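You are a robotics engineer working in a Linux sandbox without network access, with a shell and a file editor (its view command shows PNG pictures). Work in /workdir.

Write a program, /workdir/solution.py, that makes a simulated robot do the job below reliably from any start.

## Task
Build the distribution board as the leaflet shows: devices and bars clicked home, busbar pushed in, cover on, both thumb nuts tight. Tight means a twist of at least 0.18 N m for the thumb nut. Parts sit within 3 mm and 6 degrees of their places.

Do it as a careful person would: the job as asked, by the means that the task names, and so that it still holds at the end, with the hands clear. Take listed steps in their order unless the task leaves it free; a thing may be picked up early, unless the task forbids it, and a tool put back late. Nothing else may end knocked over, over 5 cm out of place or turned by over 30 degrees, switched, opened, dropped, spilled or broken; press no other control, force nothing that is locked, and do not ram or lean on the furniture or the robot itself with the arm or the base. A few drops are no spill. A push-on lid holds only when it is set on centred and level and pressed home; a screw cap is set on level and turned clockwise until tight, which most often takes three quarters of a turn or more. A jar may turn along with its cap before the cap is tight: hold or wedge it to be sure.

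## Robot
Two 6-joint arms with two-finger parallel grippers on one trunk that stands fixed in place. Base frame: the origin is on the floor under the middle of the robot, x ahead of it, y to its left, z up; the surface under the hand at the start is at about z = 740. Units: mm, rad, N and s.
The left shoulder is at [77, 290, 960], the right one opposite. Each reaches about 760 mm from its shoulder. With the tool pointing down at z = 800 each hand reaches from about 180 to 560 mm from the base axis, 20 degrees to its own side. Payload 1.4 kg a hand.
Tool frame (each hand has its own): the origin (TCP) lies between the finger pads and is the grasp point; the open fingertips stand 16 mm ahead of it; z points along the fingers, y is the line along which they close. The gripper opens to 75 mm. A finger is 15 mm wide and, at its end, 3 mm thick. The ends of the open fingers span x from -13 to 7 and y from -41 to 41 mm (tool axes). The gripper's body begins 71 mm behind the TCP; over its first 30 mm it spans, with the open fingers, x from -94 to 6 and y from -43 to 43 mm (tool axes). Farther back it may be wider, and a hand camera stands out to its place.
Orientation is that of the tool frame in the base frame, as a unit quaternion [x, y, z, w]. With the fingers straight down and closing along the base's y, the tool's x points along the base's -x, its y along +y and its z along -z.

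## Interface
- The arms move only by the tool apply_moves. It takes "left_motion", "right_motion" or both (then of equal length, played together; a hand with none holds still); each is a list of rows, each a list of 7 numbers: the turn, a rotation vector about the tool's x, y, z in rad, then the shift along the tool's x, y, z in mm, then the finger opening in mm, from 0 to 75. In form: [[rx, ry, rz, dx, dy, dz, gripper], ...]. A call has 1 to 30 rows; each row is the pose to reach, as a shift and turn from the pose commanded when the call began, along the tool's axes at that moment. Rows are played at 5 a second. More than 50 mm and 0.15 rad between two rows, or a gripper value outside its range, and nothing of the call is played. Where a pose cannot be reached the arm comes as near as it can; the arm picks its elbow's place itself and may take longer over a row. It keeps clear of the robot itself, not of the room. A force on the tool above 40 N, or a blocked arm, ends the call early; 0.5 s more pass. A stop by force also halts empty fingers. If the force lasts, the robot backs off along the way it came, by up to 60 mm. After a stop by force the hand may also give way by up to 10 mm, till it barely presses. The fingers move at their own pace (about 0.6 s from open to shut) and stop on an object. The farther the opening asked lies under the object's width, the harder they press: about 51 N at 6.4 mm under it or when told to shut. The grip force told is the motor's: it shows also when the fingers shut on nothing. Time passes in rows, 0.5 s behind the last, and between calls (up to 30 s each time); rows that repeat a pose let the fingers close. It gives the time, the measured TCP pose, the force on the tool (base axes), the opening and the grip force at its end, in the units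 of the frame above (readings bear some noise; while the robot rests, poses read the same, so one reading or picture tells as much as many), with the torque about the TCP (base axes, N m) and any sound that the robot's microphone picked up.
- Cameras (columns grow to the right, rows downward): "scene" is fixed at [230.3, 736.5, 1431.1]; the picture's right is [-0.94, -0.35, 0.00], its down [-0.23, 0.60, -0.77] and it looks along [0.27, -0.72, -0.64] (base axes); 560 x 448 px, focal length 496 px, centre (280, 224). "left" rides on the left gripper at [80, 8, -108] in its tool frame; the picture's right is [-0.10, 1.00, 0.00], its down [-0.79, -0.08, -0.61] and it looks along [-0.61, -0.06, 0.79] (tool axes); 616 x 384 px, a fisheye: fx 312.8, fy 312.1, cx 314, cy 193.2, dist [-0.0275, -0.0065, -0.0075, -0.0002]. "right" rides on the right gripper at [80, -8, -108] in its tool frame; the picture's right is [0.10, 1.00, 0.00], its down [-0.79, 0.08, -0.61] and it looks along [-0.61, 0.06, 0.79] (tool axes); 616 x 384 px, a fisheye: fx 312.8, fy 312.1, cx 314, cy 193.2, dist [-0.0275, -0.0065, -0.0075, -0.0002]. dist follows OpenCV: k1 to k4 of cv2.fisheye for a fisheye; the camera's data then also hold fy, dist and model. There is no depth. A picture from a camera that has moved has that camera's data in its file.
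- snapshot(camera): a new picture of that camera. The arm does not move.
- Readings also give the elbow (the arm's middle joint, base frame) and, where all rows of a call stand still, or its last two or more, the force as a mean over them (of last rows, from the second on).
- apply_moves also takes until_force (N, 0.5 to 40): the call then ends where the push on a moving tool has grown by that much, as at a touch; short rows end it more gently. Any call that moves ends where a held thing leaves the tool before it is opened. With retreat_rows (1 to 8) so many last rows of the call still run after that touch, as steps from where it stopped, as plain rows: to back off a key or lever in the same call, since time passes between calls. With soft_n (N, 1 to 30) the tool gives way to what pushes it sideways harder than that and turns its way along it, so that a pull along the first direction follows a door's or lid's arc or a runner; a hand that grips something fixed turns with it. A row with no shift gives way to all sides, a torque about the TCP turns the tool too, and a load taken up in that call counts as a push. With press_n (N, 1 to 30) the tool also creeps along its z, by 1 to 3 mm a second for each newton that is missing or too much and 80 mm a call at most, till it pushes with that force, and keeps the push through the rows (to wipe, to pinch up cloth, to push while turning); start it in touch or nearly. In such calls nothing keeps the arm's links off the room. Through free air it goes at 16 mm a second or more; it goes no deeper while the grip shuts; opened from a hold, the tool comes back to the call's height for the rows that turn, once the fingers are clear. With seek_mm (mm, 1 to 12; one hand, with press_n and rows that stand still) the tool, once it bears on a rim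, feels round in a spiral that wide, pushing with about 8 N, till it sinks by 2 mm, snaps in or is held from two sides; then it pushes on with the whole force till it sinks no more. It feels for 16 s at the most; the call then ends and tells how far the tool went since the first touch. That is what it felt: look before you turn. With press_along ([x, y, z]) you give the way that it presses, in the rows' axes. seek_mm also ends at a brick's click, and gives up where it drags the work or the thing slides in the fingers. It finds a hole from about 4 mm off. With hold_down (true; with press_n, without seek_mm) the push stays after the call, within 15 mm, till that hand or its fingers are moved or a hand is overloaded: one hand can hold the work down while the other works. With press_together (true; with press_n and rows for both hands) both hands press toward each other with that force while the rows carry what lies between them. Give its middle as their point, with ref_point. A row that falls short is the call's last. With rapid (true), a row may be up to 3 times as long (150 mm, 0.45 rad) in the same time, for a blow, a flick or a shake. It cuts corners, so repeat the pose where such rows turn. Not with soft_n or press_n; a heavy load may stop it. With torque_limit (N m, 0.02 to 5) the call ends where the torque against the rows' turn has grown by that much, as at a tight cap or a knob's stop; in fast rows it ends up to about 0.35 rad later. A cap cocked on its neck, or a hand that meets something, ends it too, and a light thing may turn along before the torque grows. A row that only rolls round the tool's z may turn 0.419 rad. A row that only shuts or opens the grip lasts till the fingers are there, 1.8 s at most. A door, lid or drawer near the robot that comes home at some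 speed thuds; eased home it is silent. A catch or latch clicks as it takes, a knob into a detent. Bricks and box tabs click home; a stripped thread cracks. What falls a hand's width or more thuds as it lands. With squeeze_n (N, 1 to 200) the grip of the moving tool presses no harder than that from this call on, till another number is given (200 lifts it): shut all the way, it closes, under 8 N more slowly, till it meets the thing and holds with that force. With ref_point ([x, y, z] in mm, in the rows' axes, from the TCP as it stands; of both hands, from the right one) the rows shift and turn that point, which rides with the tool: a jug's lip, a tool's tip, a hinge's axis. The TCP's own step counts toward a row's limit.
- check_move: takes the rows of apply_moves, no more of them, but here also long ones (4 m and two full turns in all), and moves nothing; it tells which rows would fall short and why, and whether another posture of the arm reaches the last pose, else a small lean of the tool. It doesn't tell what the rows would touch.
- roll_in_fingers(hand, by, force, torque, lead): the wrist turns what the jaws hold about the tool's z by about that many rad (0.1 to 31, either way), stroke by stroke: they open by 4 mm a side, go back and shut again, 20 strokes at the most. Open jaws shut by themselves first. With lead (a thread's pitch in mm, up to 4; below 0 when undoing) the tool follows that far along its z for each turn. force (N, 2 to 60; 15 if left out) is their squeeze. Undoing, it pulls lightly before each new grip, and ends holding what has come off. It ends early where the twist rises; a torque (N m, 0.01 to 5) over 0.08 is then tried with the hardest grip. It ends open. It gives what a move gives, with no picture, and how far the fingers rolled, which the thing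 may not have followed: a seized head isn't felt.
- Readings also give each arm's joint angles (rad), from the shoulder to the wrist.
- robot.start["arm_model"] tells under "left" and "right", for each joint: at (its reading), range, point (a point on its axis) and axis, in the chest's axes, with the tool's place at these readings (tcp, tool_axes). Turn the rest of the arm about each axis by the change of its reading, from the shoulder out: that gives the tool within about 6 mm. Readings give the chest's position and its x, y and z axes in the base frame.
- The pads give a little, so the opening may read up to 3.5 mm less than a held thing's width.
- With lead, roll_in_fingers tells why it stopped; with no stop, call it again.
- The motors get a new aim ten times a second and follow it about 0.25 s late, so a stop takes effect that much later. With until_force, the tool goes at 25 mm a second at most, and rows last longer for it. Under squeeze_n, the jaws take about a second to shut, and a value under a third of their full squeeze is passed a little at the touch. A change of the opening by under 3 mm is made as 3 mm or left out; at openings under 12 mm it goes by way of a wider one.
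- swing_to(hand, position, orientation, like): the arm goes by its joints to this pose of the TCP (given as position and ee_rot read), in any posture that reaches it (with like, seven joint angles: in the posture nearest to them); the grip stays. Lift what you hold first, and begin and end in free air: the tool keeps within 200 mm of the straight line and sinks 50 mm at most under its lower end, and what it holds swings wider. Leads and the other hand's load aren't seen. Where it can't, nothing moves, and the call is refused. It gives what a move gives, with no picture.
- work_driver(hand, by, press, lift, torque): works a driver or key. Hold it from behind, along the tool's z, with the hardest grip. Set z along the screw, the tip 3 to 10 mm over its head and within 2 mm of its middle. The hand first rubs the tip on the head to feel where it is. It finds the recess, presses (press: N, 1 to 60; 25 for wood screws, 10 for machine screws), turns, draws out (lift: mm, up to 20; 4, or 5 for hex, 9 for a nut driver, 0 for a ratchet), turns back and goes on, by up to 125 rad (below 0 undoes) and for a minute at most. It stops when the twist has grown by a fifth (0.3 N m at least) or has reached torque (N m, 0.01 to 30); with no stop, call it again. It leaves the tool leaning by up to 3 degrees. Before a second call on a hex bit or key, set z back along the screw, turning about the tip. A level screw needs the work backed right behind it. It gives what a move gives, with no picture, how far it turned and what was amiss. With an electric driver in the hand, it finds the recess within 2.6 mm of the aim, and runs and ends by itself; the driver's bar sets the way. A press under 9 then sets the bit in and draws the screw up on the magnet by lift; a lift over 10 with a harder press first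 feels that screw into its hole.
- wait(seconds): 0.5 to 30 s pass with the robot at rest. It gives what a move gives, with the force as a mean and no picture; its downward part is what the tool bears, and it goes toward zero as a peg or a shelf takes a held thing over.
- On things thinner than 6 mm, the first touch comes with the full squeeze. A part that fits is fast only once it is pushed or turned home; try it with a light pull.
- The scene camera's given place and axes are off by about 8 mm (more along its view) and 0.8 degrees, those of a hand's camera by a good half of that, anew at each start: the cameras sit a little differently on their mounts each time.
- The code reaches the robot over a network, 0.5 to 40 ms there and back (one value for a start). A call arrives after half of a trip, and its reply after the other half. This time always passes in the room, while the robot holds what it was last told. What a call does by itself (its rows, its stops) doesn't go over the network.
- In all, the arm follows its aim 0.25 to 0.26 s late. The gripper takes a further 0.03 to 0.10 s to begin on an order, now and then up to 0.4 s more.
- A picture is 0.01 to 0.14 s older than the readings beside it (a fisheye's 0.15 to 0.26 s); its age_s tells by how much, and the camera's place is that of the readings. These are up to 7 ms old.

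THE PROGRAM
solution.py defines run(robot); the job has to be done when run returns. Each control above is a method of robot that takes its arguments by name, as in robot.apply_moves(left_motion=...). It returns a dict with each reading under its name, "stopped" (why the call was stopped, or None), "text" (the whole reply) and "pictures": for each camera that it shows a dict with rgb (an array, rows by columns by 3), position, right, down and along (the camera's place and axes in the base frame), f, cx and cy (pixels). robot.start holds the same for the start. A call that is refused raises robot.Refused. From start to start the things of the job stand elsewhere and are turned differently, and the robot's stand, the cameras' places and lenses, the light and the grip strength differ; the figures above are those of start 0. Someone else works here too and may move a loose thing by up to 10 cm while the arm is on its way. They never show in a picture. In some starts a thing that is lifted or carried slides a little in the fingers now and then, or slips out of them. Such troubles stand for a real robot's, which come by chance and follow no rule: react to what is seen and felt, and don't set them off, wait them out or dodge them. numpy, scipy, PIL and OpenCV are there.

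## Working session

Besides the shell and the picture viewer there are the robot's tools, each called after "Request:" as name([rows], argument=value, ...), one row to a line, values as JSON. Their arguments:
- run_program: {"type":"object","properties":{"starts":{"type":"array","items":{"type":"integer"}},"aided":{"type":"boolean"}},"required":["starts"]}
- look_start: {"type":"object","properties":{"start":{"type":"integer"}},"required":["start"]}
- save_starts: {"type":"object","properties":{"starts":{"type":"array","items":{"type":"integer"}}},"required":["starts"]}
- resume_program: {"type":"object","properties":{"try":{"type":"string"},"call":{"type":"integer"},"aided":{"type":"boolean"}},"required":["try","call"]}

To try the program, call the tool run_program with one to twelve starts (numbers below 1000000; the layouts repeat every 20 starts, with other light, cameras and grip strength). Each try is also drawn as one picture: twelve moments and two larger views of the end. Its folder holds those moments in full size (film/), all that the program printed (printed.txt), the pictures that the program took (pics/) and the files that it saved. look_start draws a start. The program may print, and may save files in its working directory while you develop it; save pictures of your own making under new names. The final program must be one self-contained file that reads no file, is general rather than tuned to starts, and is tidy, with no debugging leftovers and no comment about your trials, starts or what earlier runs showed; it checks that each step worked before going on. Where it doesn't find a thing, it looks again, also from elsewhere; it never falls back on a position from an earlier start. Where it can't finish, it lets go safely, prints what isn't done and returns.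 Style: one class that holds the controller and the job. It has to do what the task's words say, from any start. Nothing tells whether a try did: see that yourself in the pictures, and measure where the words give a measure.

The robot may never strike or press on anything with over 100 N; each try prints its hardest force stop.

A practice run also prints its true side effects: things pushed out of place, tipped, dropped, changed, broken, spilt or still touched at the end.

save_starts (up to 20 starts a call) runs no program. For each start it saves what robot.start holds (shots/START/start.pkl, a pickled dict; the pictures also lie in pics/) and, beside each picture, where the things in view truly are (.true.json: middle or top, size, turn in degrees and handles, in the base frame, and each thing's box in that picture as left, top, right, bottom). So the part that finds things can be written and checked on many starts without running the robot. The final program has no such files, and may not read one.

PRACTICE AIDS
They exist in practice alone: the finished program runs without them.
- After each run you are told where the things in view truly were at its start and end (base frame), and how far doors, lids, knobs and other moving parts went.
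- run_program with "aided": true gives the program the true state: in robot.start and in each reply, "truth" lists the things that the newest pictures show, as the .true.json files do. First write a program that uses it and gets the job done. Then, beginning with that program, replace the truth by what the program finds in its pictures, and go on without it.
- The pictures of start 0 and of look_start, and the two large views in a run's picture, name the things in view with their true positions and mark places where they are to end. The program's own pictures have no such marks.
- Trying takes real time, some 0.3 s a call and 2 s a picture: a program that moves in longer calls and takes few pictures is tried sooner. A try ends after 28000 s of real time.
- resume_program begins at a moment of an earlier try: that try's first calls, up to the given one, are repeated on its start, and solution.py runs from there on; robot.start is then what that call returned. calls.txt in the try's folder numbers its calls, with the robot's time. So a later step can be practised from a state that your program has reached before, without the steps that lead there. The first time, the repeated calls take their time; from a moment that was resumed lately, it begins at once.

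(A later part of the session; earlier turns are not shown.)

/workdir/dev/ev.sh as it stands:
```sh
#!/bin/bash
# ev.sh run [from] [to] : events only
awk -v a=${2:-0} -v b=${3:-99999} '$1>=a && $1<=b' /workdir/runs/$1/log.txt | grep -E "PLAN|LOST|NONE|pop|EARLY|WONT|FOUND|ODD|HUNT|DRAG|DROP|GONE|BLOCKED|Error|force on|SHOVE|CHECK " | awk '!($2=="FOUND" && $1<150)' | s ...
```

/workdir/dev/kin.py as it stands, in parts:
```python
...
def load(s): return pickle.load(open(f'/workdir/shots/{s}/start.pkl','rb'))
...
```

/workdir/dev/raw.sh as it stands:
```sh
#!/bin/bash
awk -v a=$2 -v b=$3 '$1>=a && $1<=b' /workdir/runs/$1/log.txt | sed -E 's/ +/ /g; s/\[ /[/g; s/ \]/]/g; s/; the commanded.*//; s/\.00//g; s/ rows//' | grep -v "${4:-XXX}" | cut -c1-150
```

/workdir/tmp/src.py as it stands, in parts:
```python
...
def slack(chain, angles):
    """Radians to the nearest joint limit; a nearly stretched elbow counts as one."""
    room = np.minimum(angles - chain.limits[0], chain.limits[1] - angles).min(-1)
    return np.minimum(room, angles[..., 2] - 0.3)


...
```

```bash
cd /workdir && cat dev/hooks.py && cat src/d_arm.py && ls runs/039_start310 | head -20 && bash dev/ev.sh 039_start310 880 1000
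```

```text
import pickle, time, os, json
np.set_printoptions(precision=2,suppress=True,linewidth=220)
_LOG=open('log.txt','w',buffering=1); _N=[0]; _T0=time.time()
class Counting:
    def __init__(self,r): self.r=r; self.start=r.start; self.Refused=r.Refused
    def __getattr__(self,k):
        f=getattr(self.r,k)
        def g(**kw): _N[0]+=1; return f(**kw)
        return g
def _log(self,*a): print('%.1f'%self.reading['clock'],*[('%.2f'%x if isinstance(x,float) else x) for x in a],file=_LOG)
def _extra(r): return ' | '.join(l[:300] for l in r['text'].split('\n') if not l.startswith(('left_','right_','chest','clock','stops so','right joints','left joints')))
LIMIT=2400
def _log_move(self,arm,rows,options):
    if self.reading['clock']>LIMIT: raise RuntimeError('time limit')
    r=self.reading; m=self.read_pose(arm)
    _log(self,'  #%d'%_N[0],arm.name[0],len(rows),'rows',m[:3,3].round(1),'err',(m[:3,3]-arm.aim[:3,3]).round(1),'F',self.read(arm,'ft_force'),'w',r[arm.name+'_width'],'g',r[arm.name+'_grasp_force'],options or '',_extra(r))
_V=[0]
def _log_view(self,view,reply):
    view.n=_V[0]; _V[0]+=1; a=view.arm
    self.truth=reply.get('truth')
    pickle.dump(dict(hand=a.name,rgb=reply['pictures'][a.name]['rgb'],lens=a.lens,opening=view.opening,angles=view.angles,chain=a.chain,errors=a.errors,mount=a.mount,board=self.board,truth=reply.get('truth'),clock=self.reading['clock'],grip=a.grip,held=a.held and a.held.sort.name,loose=[(p.sort.name,p.pose) for p in self.loose],mounted=[(p.sort.name,p.seat) for p in self.mounted],other=[(o.chain,o.errors,self.angles(o)) for o in self.arms if o is not a][0]),open('v%03d.pkl'%view.n,'wb'))
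    _log(self,'  #%d'%_N[0],'view',view.n,a.name)
def _log_plan(self,p,m):
    lean=lambda P:np.degrees(np.arccos(-(P@m.grip)[2,2]))
    self.log('PLAN',p.sort.name,m.arm.name,m.cost,'w',m.width,'lean',lean(p.pose),lean(self.board@m.seat if m.place is None else m.place),'skew',m.skew,'at',middle_of(p).round(),'seat' if m.place is None else m.place[:3,3],'real %.0f cpu %.0f'%(time.time()-_T0,time.process_time()))
_SHARED={**{s.name:s for s,_ in LEAFLET},**{'seat%d'%k:s for k,(_,s) in enumerate(LEAFLET)}}
def _checkpoint(self,tag,**extra):
    class P(pickle.Pickler):
        def persistent_id(s,o):
            for k,v in _SHARED.items():
                if v is o: return k
    with open('cp%04d.pkl'%_N[0],'wb') as f: P(f).dump(({k:v for k,v in self.__dict__.items() if k not in('robot','reading','views')},extra))
    self.log('CHECKPOINT',tag,_N[0])
def restore(robot,run,call):
    class U(pickle.Unpickler):
        def persistent_load(s,k): return _SHARED[k]
    d,extra=U(open('/workdir/runs/%s/cp%04d.pkl'%(run,call),'rb')).load()
    b=BoardBuilder.__new__(BoardBuilder); b.__dict__.update(d); b.robot=Counting(robot); b.reading=robot.start; _N[0]=call
    return b,Record(**extra)
BoardBuilder.log=_log; BoardBuilder.log_move=_log_move; BoardBuilder.log_view=_log_view; BoardBuilder.log_plan=_log_plan; BoardBuilder.checkpoint=_checkpoint
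BoardBuilder.probe=lambda *a:''
# ---------------------------------------------------------------- the arm
# Its angles are: heading, shoulder, elbow, wrist pitch, wrist sway and roll.

JOINTS = [0, 1, 3, 4, 5, 6]
STIFFNESS = np.array([80e3, 80e3, 80e3, 10e3, 10e3, 10e3])  # N mm per rad
# How far the readings may be off: joint offsets, sag of shoulder, pitch and sway, the arm's foot, the tool.
ERROR_SPREAD = np.r_[np.radians([1.0, 0.7, 0.7, 4.0, 1.5, 4.0, 0.4, 0.9, 0.7]),
                     4.0, 4.0, 4.0, np.radians([0.5, 0.5, 0.01]), 1.5, 1.5, 2.0, np.radians([0.5, 0.5, 0.5])]


def chain_of(model, chest):
    """The measures and angle limits of an arm from the robot's model of it."""
    point, axis = np.array(model["point"])[JOINTS] + chest, np.array(model["axis"])[JOINTS]
    tool = frame(np.transpose(model["tool_axes"]), model["tcp"] + chest)
    wrist = point[5] + axis[5] * (axis[5] @ (point[4] - point[5]))
    chain = Record(foot=np.r_[point[0, :2], point[1, 2]], lead=np.linalg.norm((point[1] - point[0])[:2]),
                   links=np.linalg.norm(np.diff([*point[1:4], wrist], axis=0), axis=1),
                   wrist=carry(inverse(tool), wrist))
    angles = angles_of(chain, tool)
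    nudged = tool_pose(chain, angles + 0.01 * np.eye(6))
    sense = np.sign((untwist(nudged @ inverse(tool))[:, 3:] * axis).sum(1))
    travel = np.array(model["range"])[JOINTS] - np.array(model["at"])[JOINTS, None]
    chain.limits = np.sort(angles[:, None] + sense[:, None] * travel).T
    return chain


def joint_points(chain, angles):
    """Places of shoulder, elbow, pitch joint and wrist."""
    heading, slopes = angles[..., :1], np.cumsum(angles[..., 1:4], -1)[..., None]
    outward = np.cos(heading) * X + np.sin(heading) * Y
    links = chain.links[:, None] * (np.sin(slopes) * outward[..., None, :] + np.cos(slopes) * Z)
    return np.cumsum(np.concatenate([(chain.foot + chain.lead * outward)[..., None, :], links], -2), -2)


def tool_pose(chain, angles):
    points = joint_points(chain, angles)
    heading, sway, roll = angles[..., :1], angles[..., 4:5], angles[..., 5:]
    side, link = np.cos(heading) * Y - np.sin(heading) * X, unit(points[..., 3, :] - points[..., 2, :])
    back, ahead = np.cross(side, link), np.cos(sway) * link + np.sin(sway) * side
    front = np.cos(roll) * back + np.sin(roll) * np.cross(ahead, back)
    pose = np.zeros(angles.shape[:-1] + (4, 4)) + np.eye(4)
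    pose[..., :3, :3] = np.stack([front, np.cross(ahead, front), ahead], -1)
    pose[..., :3, 3] = points[..., 3, :] - pose[..., :3, :3] @ chain.wrist
    return pose


def angles_of(chain, pose):
    """The inverse of tool_pose; out of reach the arm comes out stretched."""
    wrist = pose[..., :3, :3] @ chain.wrist + pose[..., :3, 3] - chain.foot
    front, ahead = pose[..., :3, 0], pose[..., :3, 2]
    outward = unit(wrist * (1, 1, 0))
    side = np.cross(Z, outward)
    link = unit(ahead - dot(ahead, side)[..., None] * side)
    joint = wrist - chain.links[2] * link
    far, high, (upper, fore) = dot(joint, outward) - chain.lead, joint[..., 2], chain.links[:2]
    elbow = np.arccos(np.clip((far ** 2 + high ** 2 - upper ** 2 - fore ** 2) / (2 * upper * fore), -1, 1))
    shoulder = np.arctan2(far, high) - np.arctan2(fore * np.sin(elbow), upper + fore * np.cos(elbow))
    pitch = np.pi - np.arctan2(dot(link, outward), -link[..., 2]) - shoulder - elbow
    back = np.cross(side, link)
    return np.stack([np.arctan2(outward[..., 1], outward[..., 0]), shoulder, elbow, pitch,
                     np.arcsin(dot(ahead, side)), np.arctan2(dot(front, np.cross(ahead, back)), dot(front, back))], -1)


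def slack(chain, angles):
    """Radians to the nearest joint limit; a nearly stretched elbow counts as one."""
    room = np.minimum(angles - chain.limits[0], chain.limits[1] - angles).min(-1)
    return np.minimum(room, angles[..., 2] - 0.3)


def limited(chain, angles, margin):
    return np.clip(angles, chain.limits[0] + margin, chain.limits[1] - margin)


def joint_errors(errors, angles):
    loads = np.sin([angles[..., 1] - 0.6, angles[..., 1:4].sum(-1), angles[..., 4]])
    return errors[:6] + np.moveaxis(loads, 0, -1) * errors[6:9] @ np.eye(6)[[1, 3, 4]]


def foot_error(chain, errors):
    return shift(*chain.foot) @ twist(errors[9:15]) @ shift(*-chain.foot)


def true_pose(chain, errors, angles):
    """Where the tool really is when the motors read these angles."""
    return foot_error(chain, errors) @ tool_pose(chain, angles + joint_errors(errors, angles)) @ twist(errors[15:])


def motor_angles(chain, errors, pose):
    """The inverse of true_pose."""
    angles = angles_of(chain, inverse(foot_error(chain, errors)) @ pose @ inverse(twist(errors[15:])))
    return angles - joint_errors(errors, angles - joint_errors(errors, angles))


def aim_beyond(chain, errors, angles, point, force):
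    """How far the soft motors must aim beyond some angles for a point of the tool to exert a force."""
    points = true_pose(chain, errors, angles + 1e-4 * np.eye(7, 6)) @ np.r_[point, 1]
    return (points[:6] - points[6])[:, :3] / 1e-4 @ force / STIFFNESS


def calibrate(arms, board):
    """Fits both arms' errors to their sightings of the board, and returns the board's pose."""
    size = len(ERROR_SPREAD)
    for _ in range(4):
        matrix = np.diag(np.r_[1e-4, 1e-4, 1, np.tile(ERROR_SPREAD ** -2, len(arms))])
        pull = -np.concatenate([np.zeros(3)] + [arm.errors / ERROR_SPREAD ** 2 for arm in arms])
        for number, arm in enumerate(arms):
            if not arm.sightings:
                continue
            angles, seen, whiten = (np.array(column) for column in zip(*arm.sightings))

            def misses(errors, pose):
                steps = untwist(inverse(pose) @ true_pose(arm.chain, errors, angles) @ arm.mount @ seen)
                return (whiten @ steps[..., None])[..., 0]

            miss = misses(arm.errors, board)
            slopes = np.stack([misses(arm.errors, board @ twist(step)) - miss for step in 1e-4 * np.eye(6)[[0, 1, 5]]]
                              + [misses(arm.errors + step, board) - miss for step in 1e-4 * np.eye(size)], -1) / 1e-4
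            weighted = slopes / np.sqrt(1 + dot(miss, miss) / 25)[:, None, None]
            rows = np.r_[0:3, 3 + number * size + np.arange(size)]
            matrix[np.ix_(rows, rows)] += np.einsum("nki,nkj->ij", weighted, slopes)
            pull[rows] -= np.einsum("nki,nk->i", weighted, miss)
        step = np.linalg.solve(matrix, pull)
        board = board @ twist([step[0], step[1], 0, 0, 0, step[2]])
        for arm, change in zip(arms, step[3:].reshape(-1, size)):
            arm.errors = arm.errors + change
    return board


# ---------------------------------------------------------------- keeping clear of things

HOVER = 45.0  # how far the fingers stand back from a grip for the last look
SPARE = 10.0  # how much wider than a part the fingers open


@functools.cache
def finger_balls(opening):
    """Points (x, y, z, 0) on both fingers."""
    depths = np.r_[16:-12:-4.0, -14:-66:-8.0]
    rear, thick = (np.interp(-depths, -FINGER[:, 0], FINGER[:, column]) for column in (1, 2))
    return np.array([(x, side * (opening / 2 + y), z, 0) for side in (-1, 1) for z, r, t in zip(depths, rear, thick)
                     for x in np.linspace(r, FINGER_FRONT, 3 + int(-r / 12)) for y in (0, t)])


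def hand_balls(camera):
    """Balls (x, y, z, radius) that cover the gripper's body, its motor and the camera."""
    body = [(x, y, z, 10) for x in np.linspace(-85, -5, 6) for y in np.linspace(-35, 35, 5) for z in (-73, -88)]
    body += [(x, y, -54, 2) for x in (-91, -74) for y in np.linspace(-48, 48, 9)]
    motor = [(-44, 0, z, 32) for z in (-115, -140)]
    return np.array(body + motor + [(87, camera[1], -117, 19)] + [(x, 0, -118, 10) for x in (0, 20, 40, 60)])


def arm_balls(chain, angles):
    """Balls in the base frame that cover the forearm and the wrist."""
    points = joint_points(chain, angles)
    blend = np.array([[0, 1, 0, 0], [0, 0.7, 0.3, 0], [0, 0.45, 0.55, 0], [0, 0.2, 0.8, 0], [0, 0, 1, 0], [0, 0, 0, 1]])
    side = np.cos(angles[0]) * Y - np.sin(angles[0]) * X
    motor = points[3] + 55 * np.cross(unit(points[3] - points[2]), side)
    return np.c_[np.vstack([blend @ points, motor]), [45, 40, 40, 40, 45, 42, 42]]


def carry_balls(pose, balls):
    return np.c_[carry(pose, balls[:, :3]), balls[:, 3]]


def swept(balls):
    """Balls that ride on the tool, along its way to a grip."""
    return np.vstack([balls - (0, 0, back, 0) for back in (0, HOVER / 2, HOVER)])


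def solids_of(items):
    """All the solid boxes of some (shape, pose) pairs."""
    return Record(centre=np.vstack([carry(pose, form.centre[form.solid]) for form, pose in items]),
                  axes=np.vstack([pose[:3, :3] @ form.axes[form.solid] for form, pose in items]),
                  half=np.vstack([form.half[form.solid] for form, _ in items]))


def clearance(solids, balls, enough=25.0):
    """The least gap between balls and solids, if it is less than enough."""
    low, high = (balls[:, :3] - balls[:, 3:]).min(0), (balls[:, :3] + balls[:, 3:]).max(0)
    extent = (np.abs(solids.axes) @ solids.half[..., None])[..., 0] + enough
    near = ((solids.centre + extent > low) & (solids.centre - extent < high)).all(1)
    if not near.any():
        return enough
    nearby = Record(centre=solids.centre[near], axes=solids.axes[near], half=solids.half[near])
    return min(enough, (gaps(nearby, balls[:, :3]) - balls[:, 3:]).min())


# ---------------------------------------------------------------- ways to hold a part

REGRIP = 6.0  # the cost of setting a part down and taking it anew
PAD = np.array([-1.0, 0, 9])  # the middle of a fingertip's pad
TIP = np.array([1.0, 0, 16])
PAD_POINTS = np.array([(x, 0, z) for z in np.arange(15.0, -12, -2) for x in np.arange(6.0, -26, -2)
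                       if x > np.interp(-z, -FINGER[:, 0], FINGER[:, 1])])


def grips_of(sort):
    """Tool poses in a part's frame that hold it, with their widths and a cost that grows as the pads touch less."""
    grips = []
    own = solids_of([(sort.form, np.eye(4))])
    for axis, width, places in sort.holds:
        ahead = -X if axis[2] else -Z
        square = frame(np.c_[np.cross(axis, ahead), axis, ahead], (0, 0, 0))
        balls = swept(np.vstack([finger_balls(width + SPARE), hand_balls((0, 0, 0))]))
        for place, pitch, flip in itertools.product(places, range(-180, 180, 5), (0, 180)):
            pose = shift(*place) @ turn(axis, pitch) @ square @ turn(Z, flip) @ shift(*-PAD)
            touch = min((gaps(own, carry(pose, PAD_POINTS + side * (width / 2 - 1) * Y)).min(1) < 0).sum()
                        for side in (-1, 1))
            room = clearance(own, carry_balls(pose, balls), SPARE / 2) if touch >= 10 else 0
            if room > 1.5:
                grips.append((pose, width, (25 / touch) ** 2 + (3 / room) ** 3))
    poses, widths, costs = (np.array(column) for column in zip(*grips))
    return Record(poses=poses, widths=widths, costs=costs)


def penalty(room, least, easy):
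    """A cost that is 1 where there is easy room, and endless where there is less than the least."""
    return np.where(room > least, (easy / np.maximum(room, least)) ** 2, np.inf)


def least(costs):
    return np.unravel_index(costs.argmin(), costs.shape)


def cheapest_way(first, between, last, grip_costs):
    """The best way to a seat by one or two places on the table, from the costs of each arm's grips at the start,
    at each place and at the seat. Gives the total for each first grip, and the way's (place, arm, grip) steps."""
    finishing = between + np.float32(last + grip_costs)
    detour = between + (finishing.min((1, 2), keepdims=True) + REGRIP)
    retaking = between + np.float32(np.minimum(last, detour.min(0)) + grip_costs)
    totals = between + np.float32(first) + (retaking.min((1, 2), keepdims=True) + REGRIP)
    chosen = least(totals)
    side, number = least(retaking[chosen[0]])
    steps, further = [chosen, (chosen[0], side, number)], detour[:, side, number].argmin()
    if detour[further, side, number] < last[side, number]:
        steps += [(further, side, number), (further, *least(finishing[further]))]
    return totals[chosen[0]], steps
calls.txt
cp0135.pkl
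cp0162.pkl
cp0181.pkl
cp0202.pkl
cp0290.pkl
cp0348.pkl
cp0371.pkl
cp0421.pkl
cp0445.pkl
cp0482.pkl
cp0507.pkl
cp0546.pkl
cp0567.pkl
cp0606.pkl
cp0624.pkl
cp0661.pkl
cp0697.pkl
cp0721.pkl
cp0757.pkl
899.1 PLAN black L 5.8 w 44.6 lean 40 40 at [473 316 778] seat
962.8 PLAN green R 4.2 w 44.6 lean 45 45 at [416 194 778] seat
```

```bash
cd /workdir && cat > /tmp/q.py <<'E'
import sys; sys.path.insert(0,'/workdir/dev')
import pickle, numpy as np
np.set_printoptions(precision=3,suppress=True,linewidth=200)
from lib import *
for n in (99,100,101):
    d=pickle.load(open('/workdir/runs/039_start310/v%03d.pkl'%n,'rb'))
    print(d['angles'], slack(d['chain'],d['angles'])); 
print(d['chain'].limits)
E
python /tmp/q.py; grep -n "#77[4-9]\|#78[0-9]" runs/039_start310/log.txt | cut -c1-330; sed -n 776,782p runs/039_start310/calls.txt | cut -c1-300
```

```text
[-0.61  1.26  0.21  1.3  -0.55  0.77] -0.09174626386892157
[-0.64  1.32  0.08  1.4  -0.48  0.77] -0.22284881800037815
[-0.61  1.2   0.36  1.18 -0.57  0.76] 0.06243871069253115
[[-3.02 -1.54 -0.21 -1.3  -1.54 -2.06]
 [ 2.58  2.06  2.81  1.78  1.54  2.06]]
1305:923.1   #774 l 20 rows [497.9 -81.  837.2] err [-1.3  1.8 -2.9] F [-2.5  1.7 -1.4] w 44.50 g 58.40  
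1306:923.8   #775 l 1 rows [499.2 -81.6 839.5] err [ 0.1  1.1 -0.6] F [ 0.8 -0.8 -0.3] w 44.50 g 59.40  
1307:924.5   #776 l 1 rows [499.2 -81.6 839.4] err [ 0.1  1.1 -0.7] F [ 0.2 -0.3 -1.2] w 44.50 g 58.60  
1308:924.5   #777 view 99 left
1311:926.3   #778 l 3 rows [498.5 -80.6 839.2] err [ 3.4 -1.2  4.8] F [-0.5 -0.2 -0.3] w 44.50 g 59.10  
1313:927.1   #779 l 1 rows [492.2 -77.3 818.3] err [  0.7   0.4 -10.8] F [ 1.  -1.6 -1.3] w 44.50 g 58.80  
1315:927.9   #780 l 1 rows [496.2 -79.6 828.3] err [ 7.5 -3.9  6. ] F [-0.5 -0.6 -0.8] w 44.50 g 59.20  
1317:928.6   #781 l 1 rows [496.5 -79.9 828.2] err [ 8.2 -4.   5.8] F [0.8 0.3 1.5] w 44.50 g 58.90  
1320:929.7   #782 l 3 rows [495.2 -80.8 853. ] err [ 4.  -3.4 -1.3] F [ 0.1 -0.9 -1.9] w 44.50 g 58.90  
1321:934.8   #783 l 22 rows [493.2 -80.5 839.5] err [1.1 2.1 2.4] F [-0.9  0.7 -0.4] w 44.50 g 59.10  
1322:935.5   #784 l 1 rows [492.9 -81.4 838.4] err [0.8 1.1 1.2] F [ 0.9 -0.1 -1. ] w 44.50 g 59.40  
1323:936.2   #785 l 1 rows [492.8 -81.4 838.4] err [0.7 1.1 1.2] F [ 0.8 -1.  -0.5] w 44.50 g 58.90  
1324:936.2   #786 view 100 left
1327:938.0   #787 l 4 rows [509.9 -87.1 854. ] err [ 8.9 -5.8 17.6] F [ 3.3 -1.1  3.3] w 44.50 g 58.60  
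1329:939.0   #788 l 2 rows [499.4 -82.2 841.6] err [ 4.9 -5.2 17.1] F [-1.6  0.3  1.8] w 44.50 g 58.70  
1331:939.7   #789 l 1 rows [494.9 -78.4 829.9] err [-0.6 -2.1  9. ] F [-2.1  0.9  1.2] w 44.50 g 58.90  
776 924.5 s apply_moves
777 924.5 s snapshot
778 926.3 s apply_moves
779 927.1 s apply_moves
780 927.9 s apply_moves
781 928.6 s apply_moves
782 929.7 s apply_moves
```

```bash
cd /workdir && cat > /tmp/q.py <<'E'
import sys; sys.path.insert(0,'/workdir/dev')
import pickle, glob, numpy as np
np.set_printoptions(precision=2,suppress=True,linewidth=200)
from lib import *
n=0
for f in sorted(glob.glob('/workdir/runs/039_*/v*.pkl')):
    d=pickle.load(open(f,'rb'))
    if d['held']:
        n+=1
        s=slack(d['chain'],d['angles'])
        if s<0.04: print(f[14:],round(d['clock']),d['held'],d['hand'],d['angles'],round(float(s),2))
print(n)
E
python /tmp/q.py; bash dev/raw.sh 039_start310 1322 1345 | head -40; df -h /workdir | tail -1
```

```text
039_start301/v074.pkl 626 green breaker left [-0.62  1.22  0.24  1.39 -0.41  0.96] -0.06
039_start302/v096.pkl 850 blue breaker left [-0.64  1.2   0.26  1.32 -0.45  0.9 ] -0.04
039_start310/v099.pkl 924 black breaker left [-0.61  1.26  0.21  1.3  -0.55  0.77] -0.09
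039_start310/v100.pkl 936 black breaker left [-0.64  1.32  0.08  1.4  -0.48  0.77] -0.22
372
1323.5 #1098 r 1 [447.5 -27.9 852.1] err [-1. -1.2 -4.6] F [1.3 0.5 -2.2] w 47.60 g 59.10 
1323.5 servo [-1.35 -1.46 -5.53] [-1.18 -0.34 -0.22]
1324.2 #1099 r 1 [447.2 -27.1 853.2] err [-1.9 -1.2 -6.7] F [2.9 1.6 -1.6] w 47.60 g 58.70 
1324.2 servo [-1.34 -0.49 -3.69] [-0.28 -0.1 -0.08]
1325.0 #1100 r 1 [447.4 -27.2 855.4] err [-2.6 -1.6 -6.9] F [-0.2 -0.1 -1.4] w 47.60 g 59.40 
1325.0 servo [-1.16 -0.52 -1.48] [-0.28 0.01 -0.07]
1325.8 #1101 r 1 [449.6 -26.5 858.3] err [-1.1 -1.2 -4.9] F [-2.2 -0.9 -2.3] w 47.60 g 58.80 
1325.8 servo [1.19 0.42 1.87] [0.27 0.24 0.18]
1326.5 #1102 r 1 [449.9 -25.8 857.3] err [-0. -0.4 -2.8] F [0.7 1. -0.6] w 47.60 g 59 
1326.5 servo [1.54 1.14 2.95] [0.38 0.36 0.18]
1327.3 #1103 r 1 [448.2 -27. 855.6] err [-0.7 -1. -2.] F [-0.3 -0.3 -1.2] w 47.60 g 58.90 
1327.3 servo [-0.25 -0.26 1.58] [0.06 -0.22 0.15]
1328.0 #1104 r 1 [449.2 -26.7 854.7] err [0.1 -1. 0.4] F [2.1 1.2 -0.3] w 47.60 g 58.90 
1328.0 servo [0.85 0.08 3.16] [0.39 0.02 0.17]
1328.7 #1105 r 1 [447.1 -26.9 848.2] err [-1.5 -1.2 -1.9] F [1.4 0.6 -1.] w 47.60 g 58.60 
1328.7 servo [-1.37 -0.51 -1.6] [-0.17 0.03 -0.3]
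1329.5 #1106 r 1 [447.5 -26.8 847.3] err [-2. -1.4 -1.7] F [-1.3 -1.6 -0.6] w 47.60 g 58.70 
1329.5 servo [-0.9 -0.21 -0.12] [0.06 -0.1 0.04]
1330.2 #1107 r 1 [447.5 -26.7 845.9] err [-2.6 -1.4 -1.] F [-0.2 -0.2 -0.3] w 47.60 g 58.80 
1330.2 servo [-0.93 -0.22 0.59] [-0.05 -0.1 -0.07]
1330.9 #1108 r 1 [448.3 -26.2 843.3] err [-2.5 -1.1 -1.] F [-2.2 -2.4 -1.5] w 47.60 g 58.40 
1330.9 servo [-0.15 0.23 0.08] [-0.17 -0.1 -0.08]
1331.7 #1109 r 1 [450.3 -25.1 840.3] err [-0.5 0.2 1.2] F [-0.1 0.6 0.6] w 47.60 g 58.50 
1331.7 servo [2.02 1.31 2.43] [0.28 0.14 -0.06]
1332.4 #1110 r 1 [450.5 -25.9 840.6] err [1.1 0.3 8.] F [1.7 1.7 3.5] w 47.60 g 58.80 
1332.4 servo [2.37 0.38 8.22] [0.84 0.39 -0.27]
1333.1 #1111 r 1 [450. -25.8 838.7] err [2.3 0.7 16.4] F [-2.6 -3.5 3.9] w 47.60 g 58.50 
1333.1 servo [1.92 0.78 11.4] [0.96 0.02 0.29]
1333.1 ENTERED False False
1334.8 #1112 r 6 [448.8 -27.8 875.2] err [-1.4 -1.4 -7.5] F [-0.1 0. -1.8] w 47.60 g 58.70 
1335.6 #1113 r 1 [446.8 -28.3 857.2] err [-1.3 -1.9 -4.4] F [1.7 1.6 -1.3] w 47.60 g 58.60 
1336.3 #1114 r 1 [446.7 -28.4 856.9] err [-1.4 -2. -4.6] F [0.3 1. -1.3] w 47.60 g 59 
1336.3 #1115 view 141 right
1336.3 grip 0.41 748.50 [0.01 -0.07 0. -0.01 -0.07 0.03]
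1336.3 local board 0.47 805 [0.29 0.37 0.44 0.12 0.31 -0.01]
1338.8 #1116 r 1 [447.2 -28.4 852.6] err [-1. -1.1 -4.3] F [2.4 2.5 -1.5] w 47.60 g 58.80 
1338.8 servo [-1.2 -1.22 -4.81] [-0.64 -0.47 0.06]
1339.5 #1117 r 1 [447. -27.7 852.5] err [-1.9 -1.2 -7.4] F [-0.9 -1.1 -1.9] w 47.60 g 58.90 
1339.5 servo [-1.36 -0.43 -4.83] [-0.53 -0.48 0.18]
1340.2 #1118 r 1 [448.2 -27.3 855.1] err [-1.5 -1. -7.9] F [-0.8 0.2 -2.4] w 47.60 g 59.30 
/dev/vda        252G   12G   70G  15% /
```

```bash
cd /workdir && ls runs/039_start310 | grep -v "^v[0-9]\|^cp"; cat runs/039_start310/printed.txt | head; for r in runs/039_*; do echo $r; awk '/PLAN busbar/{f=1} /PLAN cover/{f=0} f' $r/log.txt | grep -E "SHORT|PUSH|INSPECT" | tail -4 | cut -c1-120; done
```

```text
calls.txt
film
film.png
log.txt
pics
printed.txt
solution.py
runs/039_start300
1123.5 SHORT -2.59 3.40 False
1124.4 PUSH 9 [-3.33  3.83  2.87  0.31  0.32  0.29]
1125.5 SHORT -1.25 1.97 False
1129.4 INSPECT busbar 0.63 180.00 [-0.46  0.2   0.08 -0.39 -0.07 -0.3 ]
runs/039_start301
943.6 SHORT -4.00 2.36 False
944.6 PUSH 9 [-0.27  4.85  2.18  0.81 -0.21  0.84]
945.7 SHORT -2.51 1.16 False
949.3 INSPECT busbar 0.67 173.00 [ 1.2   0.46 -0.31 -0.59  0.08  0.34]
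runs/039_start302
1220.8 SHORT -3.96 4.31 False
1221.7 PUSH 9 [ 1.93  6.03  4.56  1.33  0.07 -1.23]
1223.0 SHORT -3.85 3.33 False
1227.0 INSPECT busbar 0.66 163.50 [ 1.11 -0.11 -0.39 -0.55  0.03  1.1 ]
runs/039_start303
1183.5 SHORT -3.61 3.01 False
1184.4 PUSH 9 [-0.81  4.52  3.48  0.9   0.28 -0.17]
1185.6 SHORT -2.59 2.51 False
1189.5 INSPECT busbar 0.62 123.00 [-1.31  1.01 -0.36  0.38 -0.04  0.02]
runs/039_start304
1359.8 SHORT -2.98 3.10 False
1360.7 PUSH 9 [-2.71  4.2   2.2   0.4  -0.3   0.93]
1361.9 SHORT -1.72 2.10 False
1365.8 INSPECT busbar 0.60 114.50 [-1.58  0.73 -0.19  0.42  0.03  0.19]
runs/039_start305
1210.8 SHORT -4.47 2.64 False
1211.7 PUSH 9 [-1.72  5.64  2.16  0.67 -0.17  0.83]
1212.8 SHORT -3.32 1.25 False
1216.6 INSPECT busbar 0.57 137.50 [ 1.51  0.94 -0.36  0.   -0.01 -0.36]
runs/039_start306
1388.4 SHORT -4.90 4.68 False
1389.3 PUSH 9 [ 2.52  5.92  4.86  1.16 -0.09 -0.73]
1390.5 SHORT -3.55 2.73 False
1394.4 INSPECT busbar 0.59 139.00 [-0.25  1.07 -0.26  0.69 -0.03  0.44]
runs/039_start307
1176.5 SHORT -3.11 0.63 False
1177.4 PUSH 9 [-0.01  4.8   0.81  0.79 -0.44  0.17]
1178.5 SHORT -2.02 0.43 False
1182.5 INSPECT busbar 0.52 116.50 [0.29 0.44 0.08 0.51 0.09 0.2 ]
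runs/039_start308
1009.9 SHORT -4.06 2.18 False
1010.8 PUSH 9 [ 2.01  5.41  2.25  0.74 -0.65 -0.15]
1012.0 SHORT -2.97 1.56 False
1015.8 INSPECT busbar 0.57 133.00 [-0.84  0.59 -0.12  0.63  0.08 -0.05]
runs/039_start309
1315.0 SHORT -3.04 2.20 False
1315.9 PUSH 9 [-0.71  4.59  2.86  0.55 -0.61  0.53]
1317.1 SHORT -2.00 1.38 False
1321.0 INSPECT busbar 0.62 198.00 [ 0.07 -0.41  0.23  0.51 -0.06 -0.4 ]
runs/039_start310
1294.1 SHORT -4.42 2.23 False
1295.1 PUSH 9 [-0.1   5.36  2.53  0.94 -0.76  0.85]
1296.2 SHORT -3.05 2.21 False
1300.1 INSPECT busbar 0.59 129.00 [2.03 1.   0.08 0.41 0.03 0.16]
runs/039_start311
1208.9 SHORT -3.26 2.10 False
1209.8 PUSH 9 [-2.3   4.51  2.02  0.46 -0.02  0.66]
1210.9 SHORT -2.14 1.28 False
1214.8 INSPECT busbar 0.58 123.50 [-1.03  1.84 -0.19  0.46  0.02  0.6 ]
```

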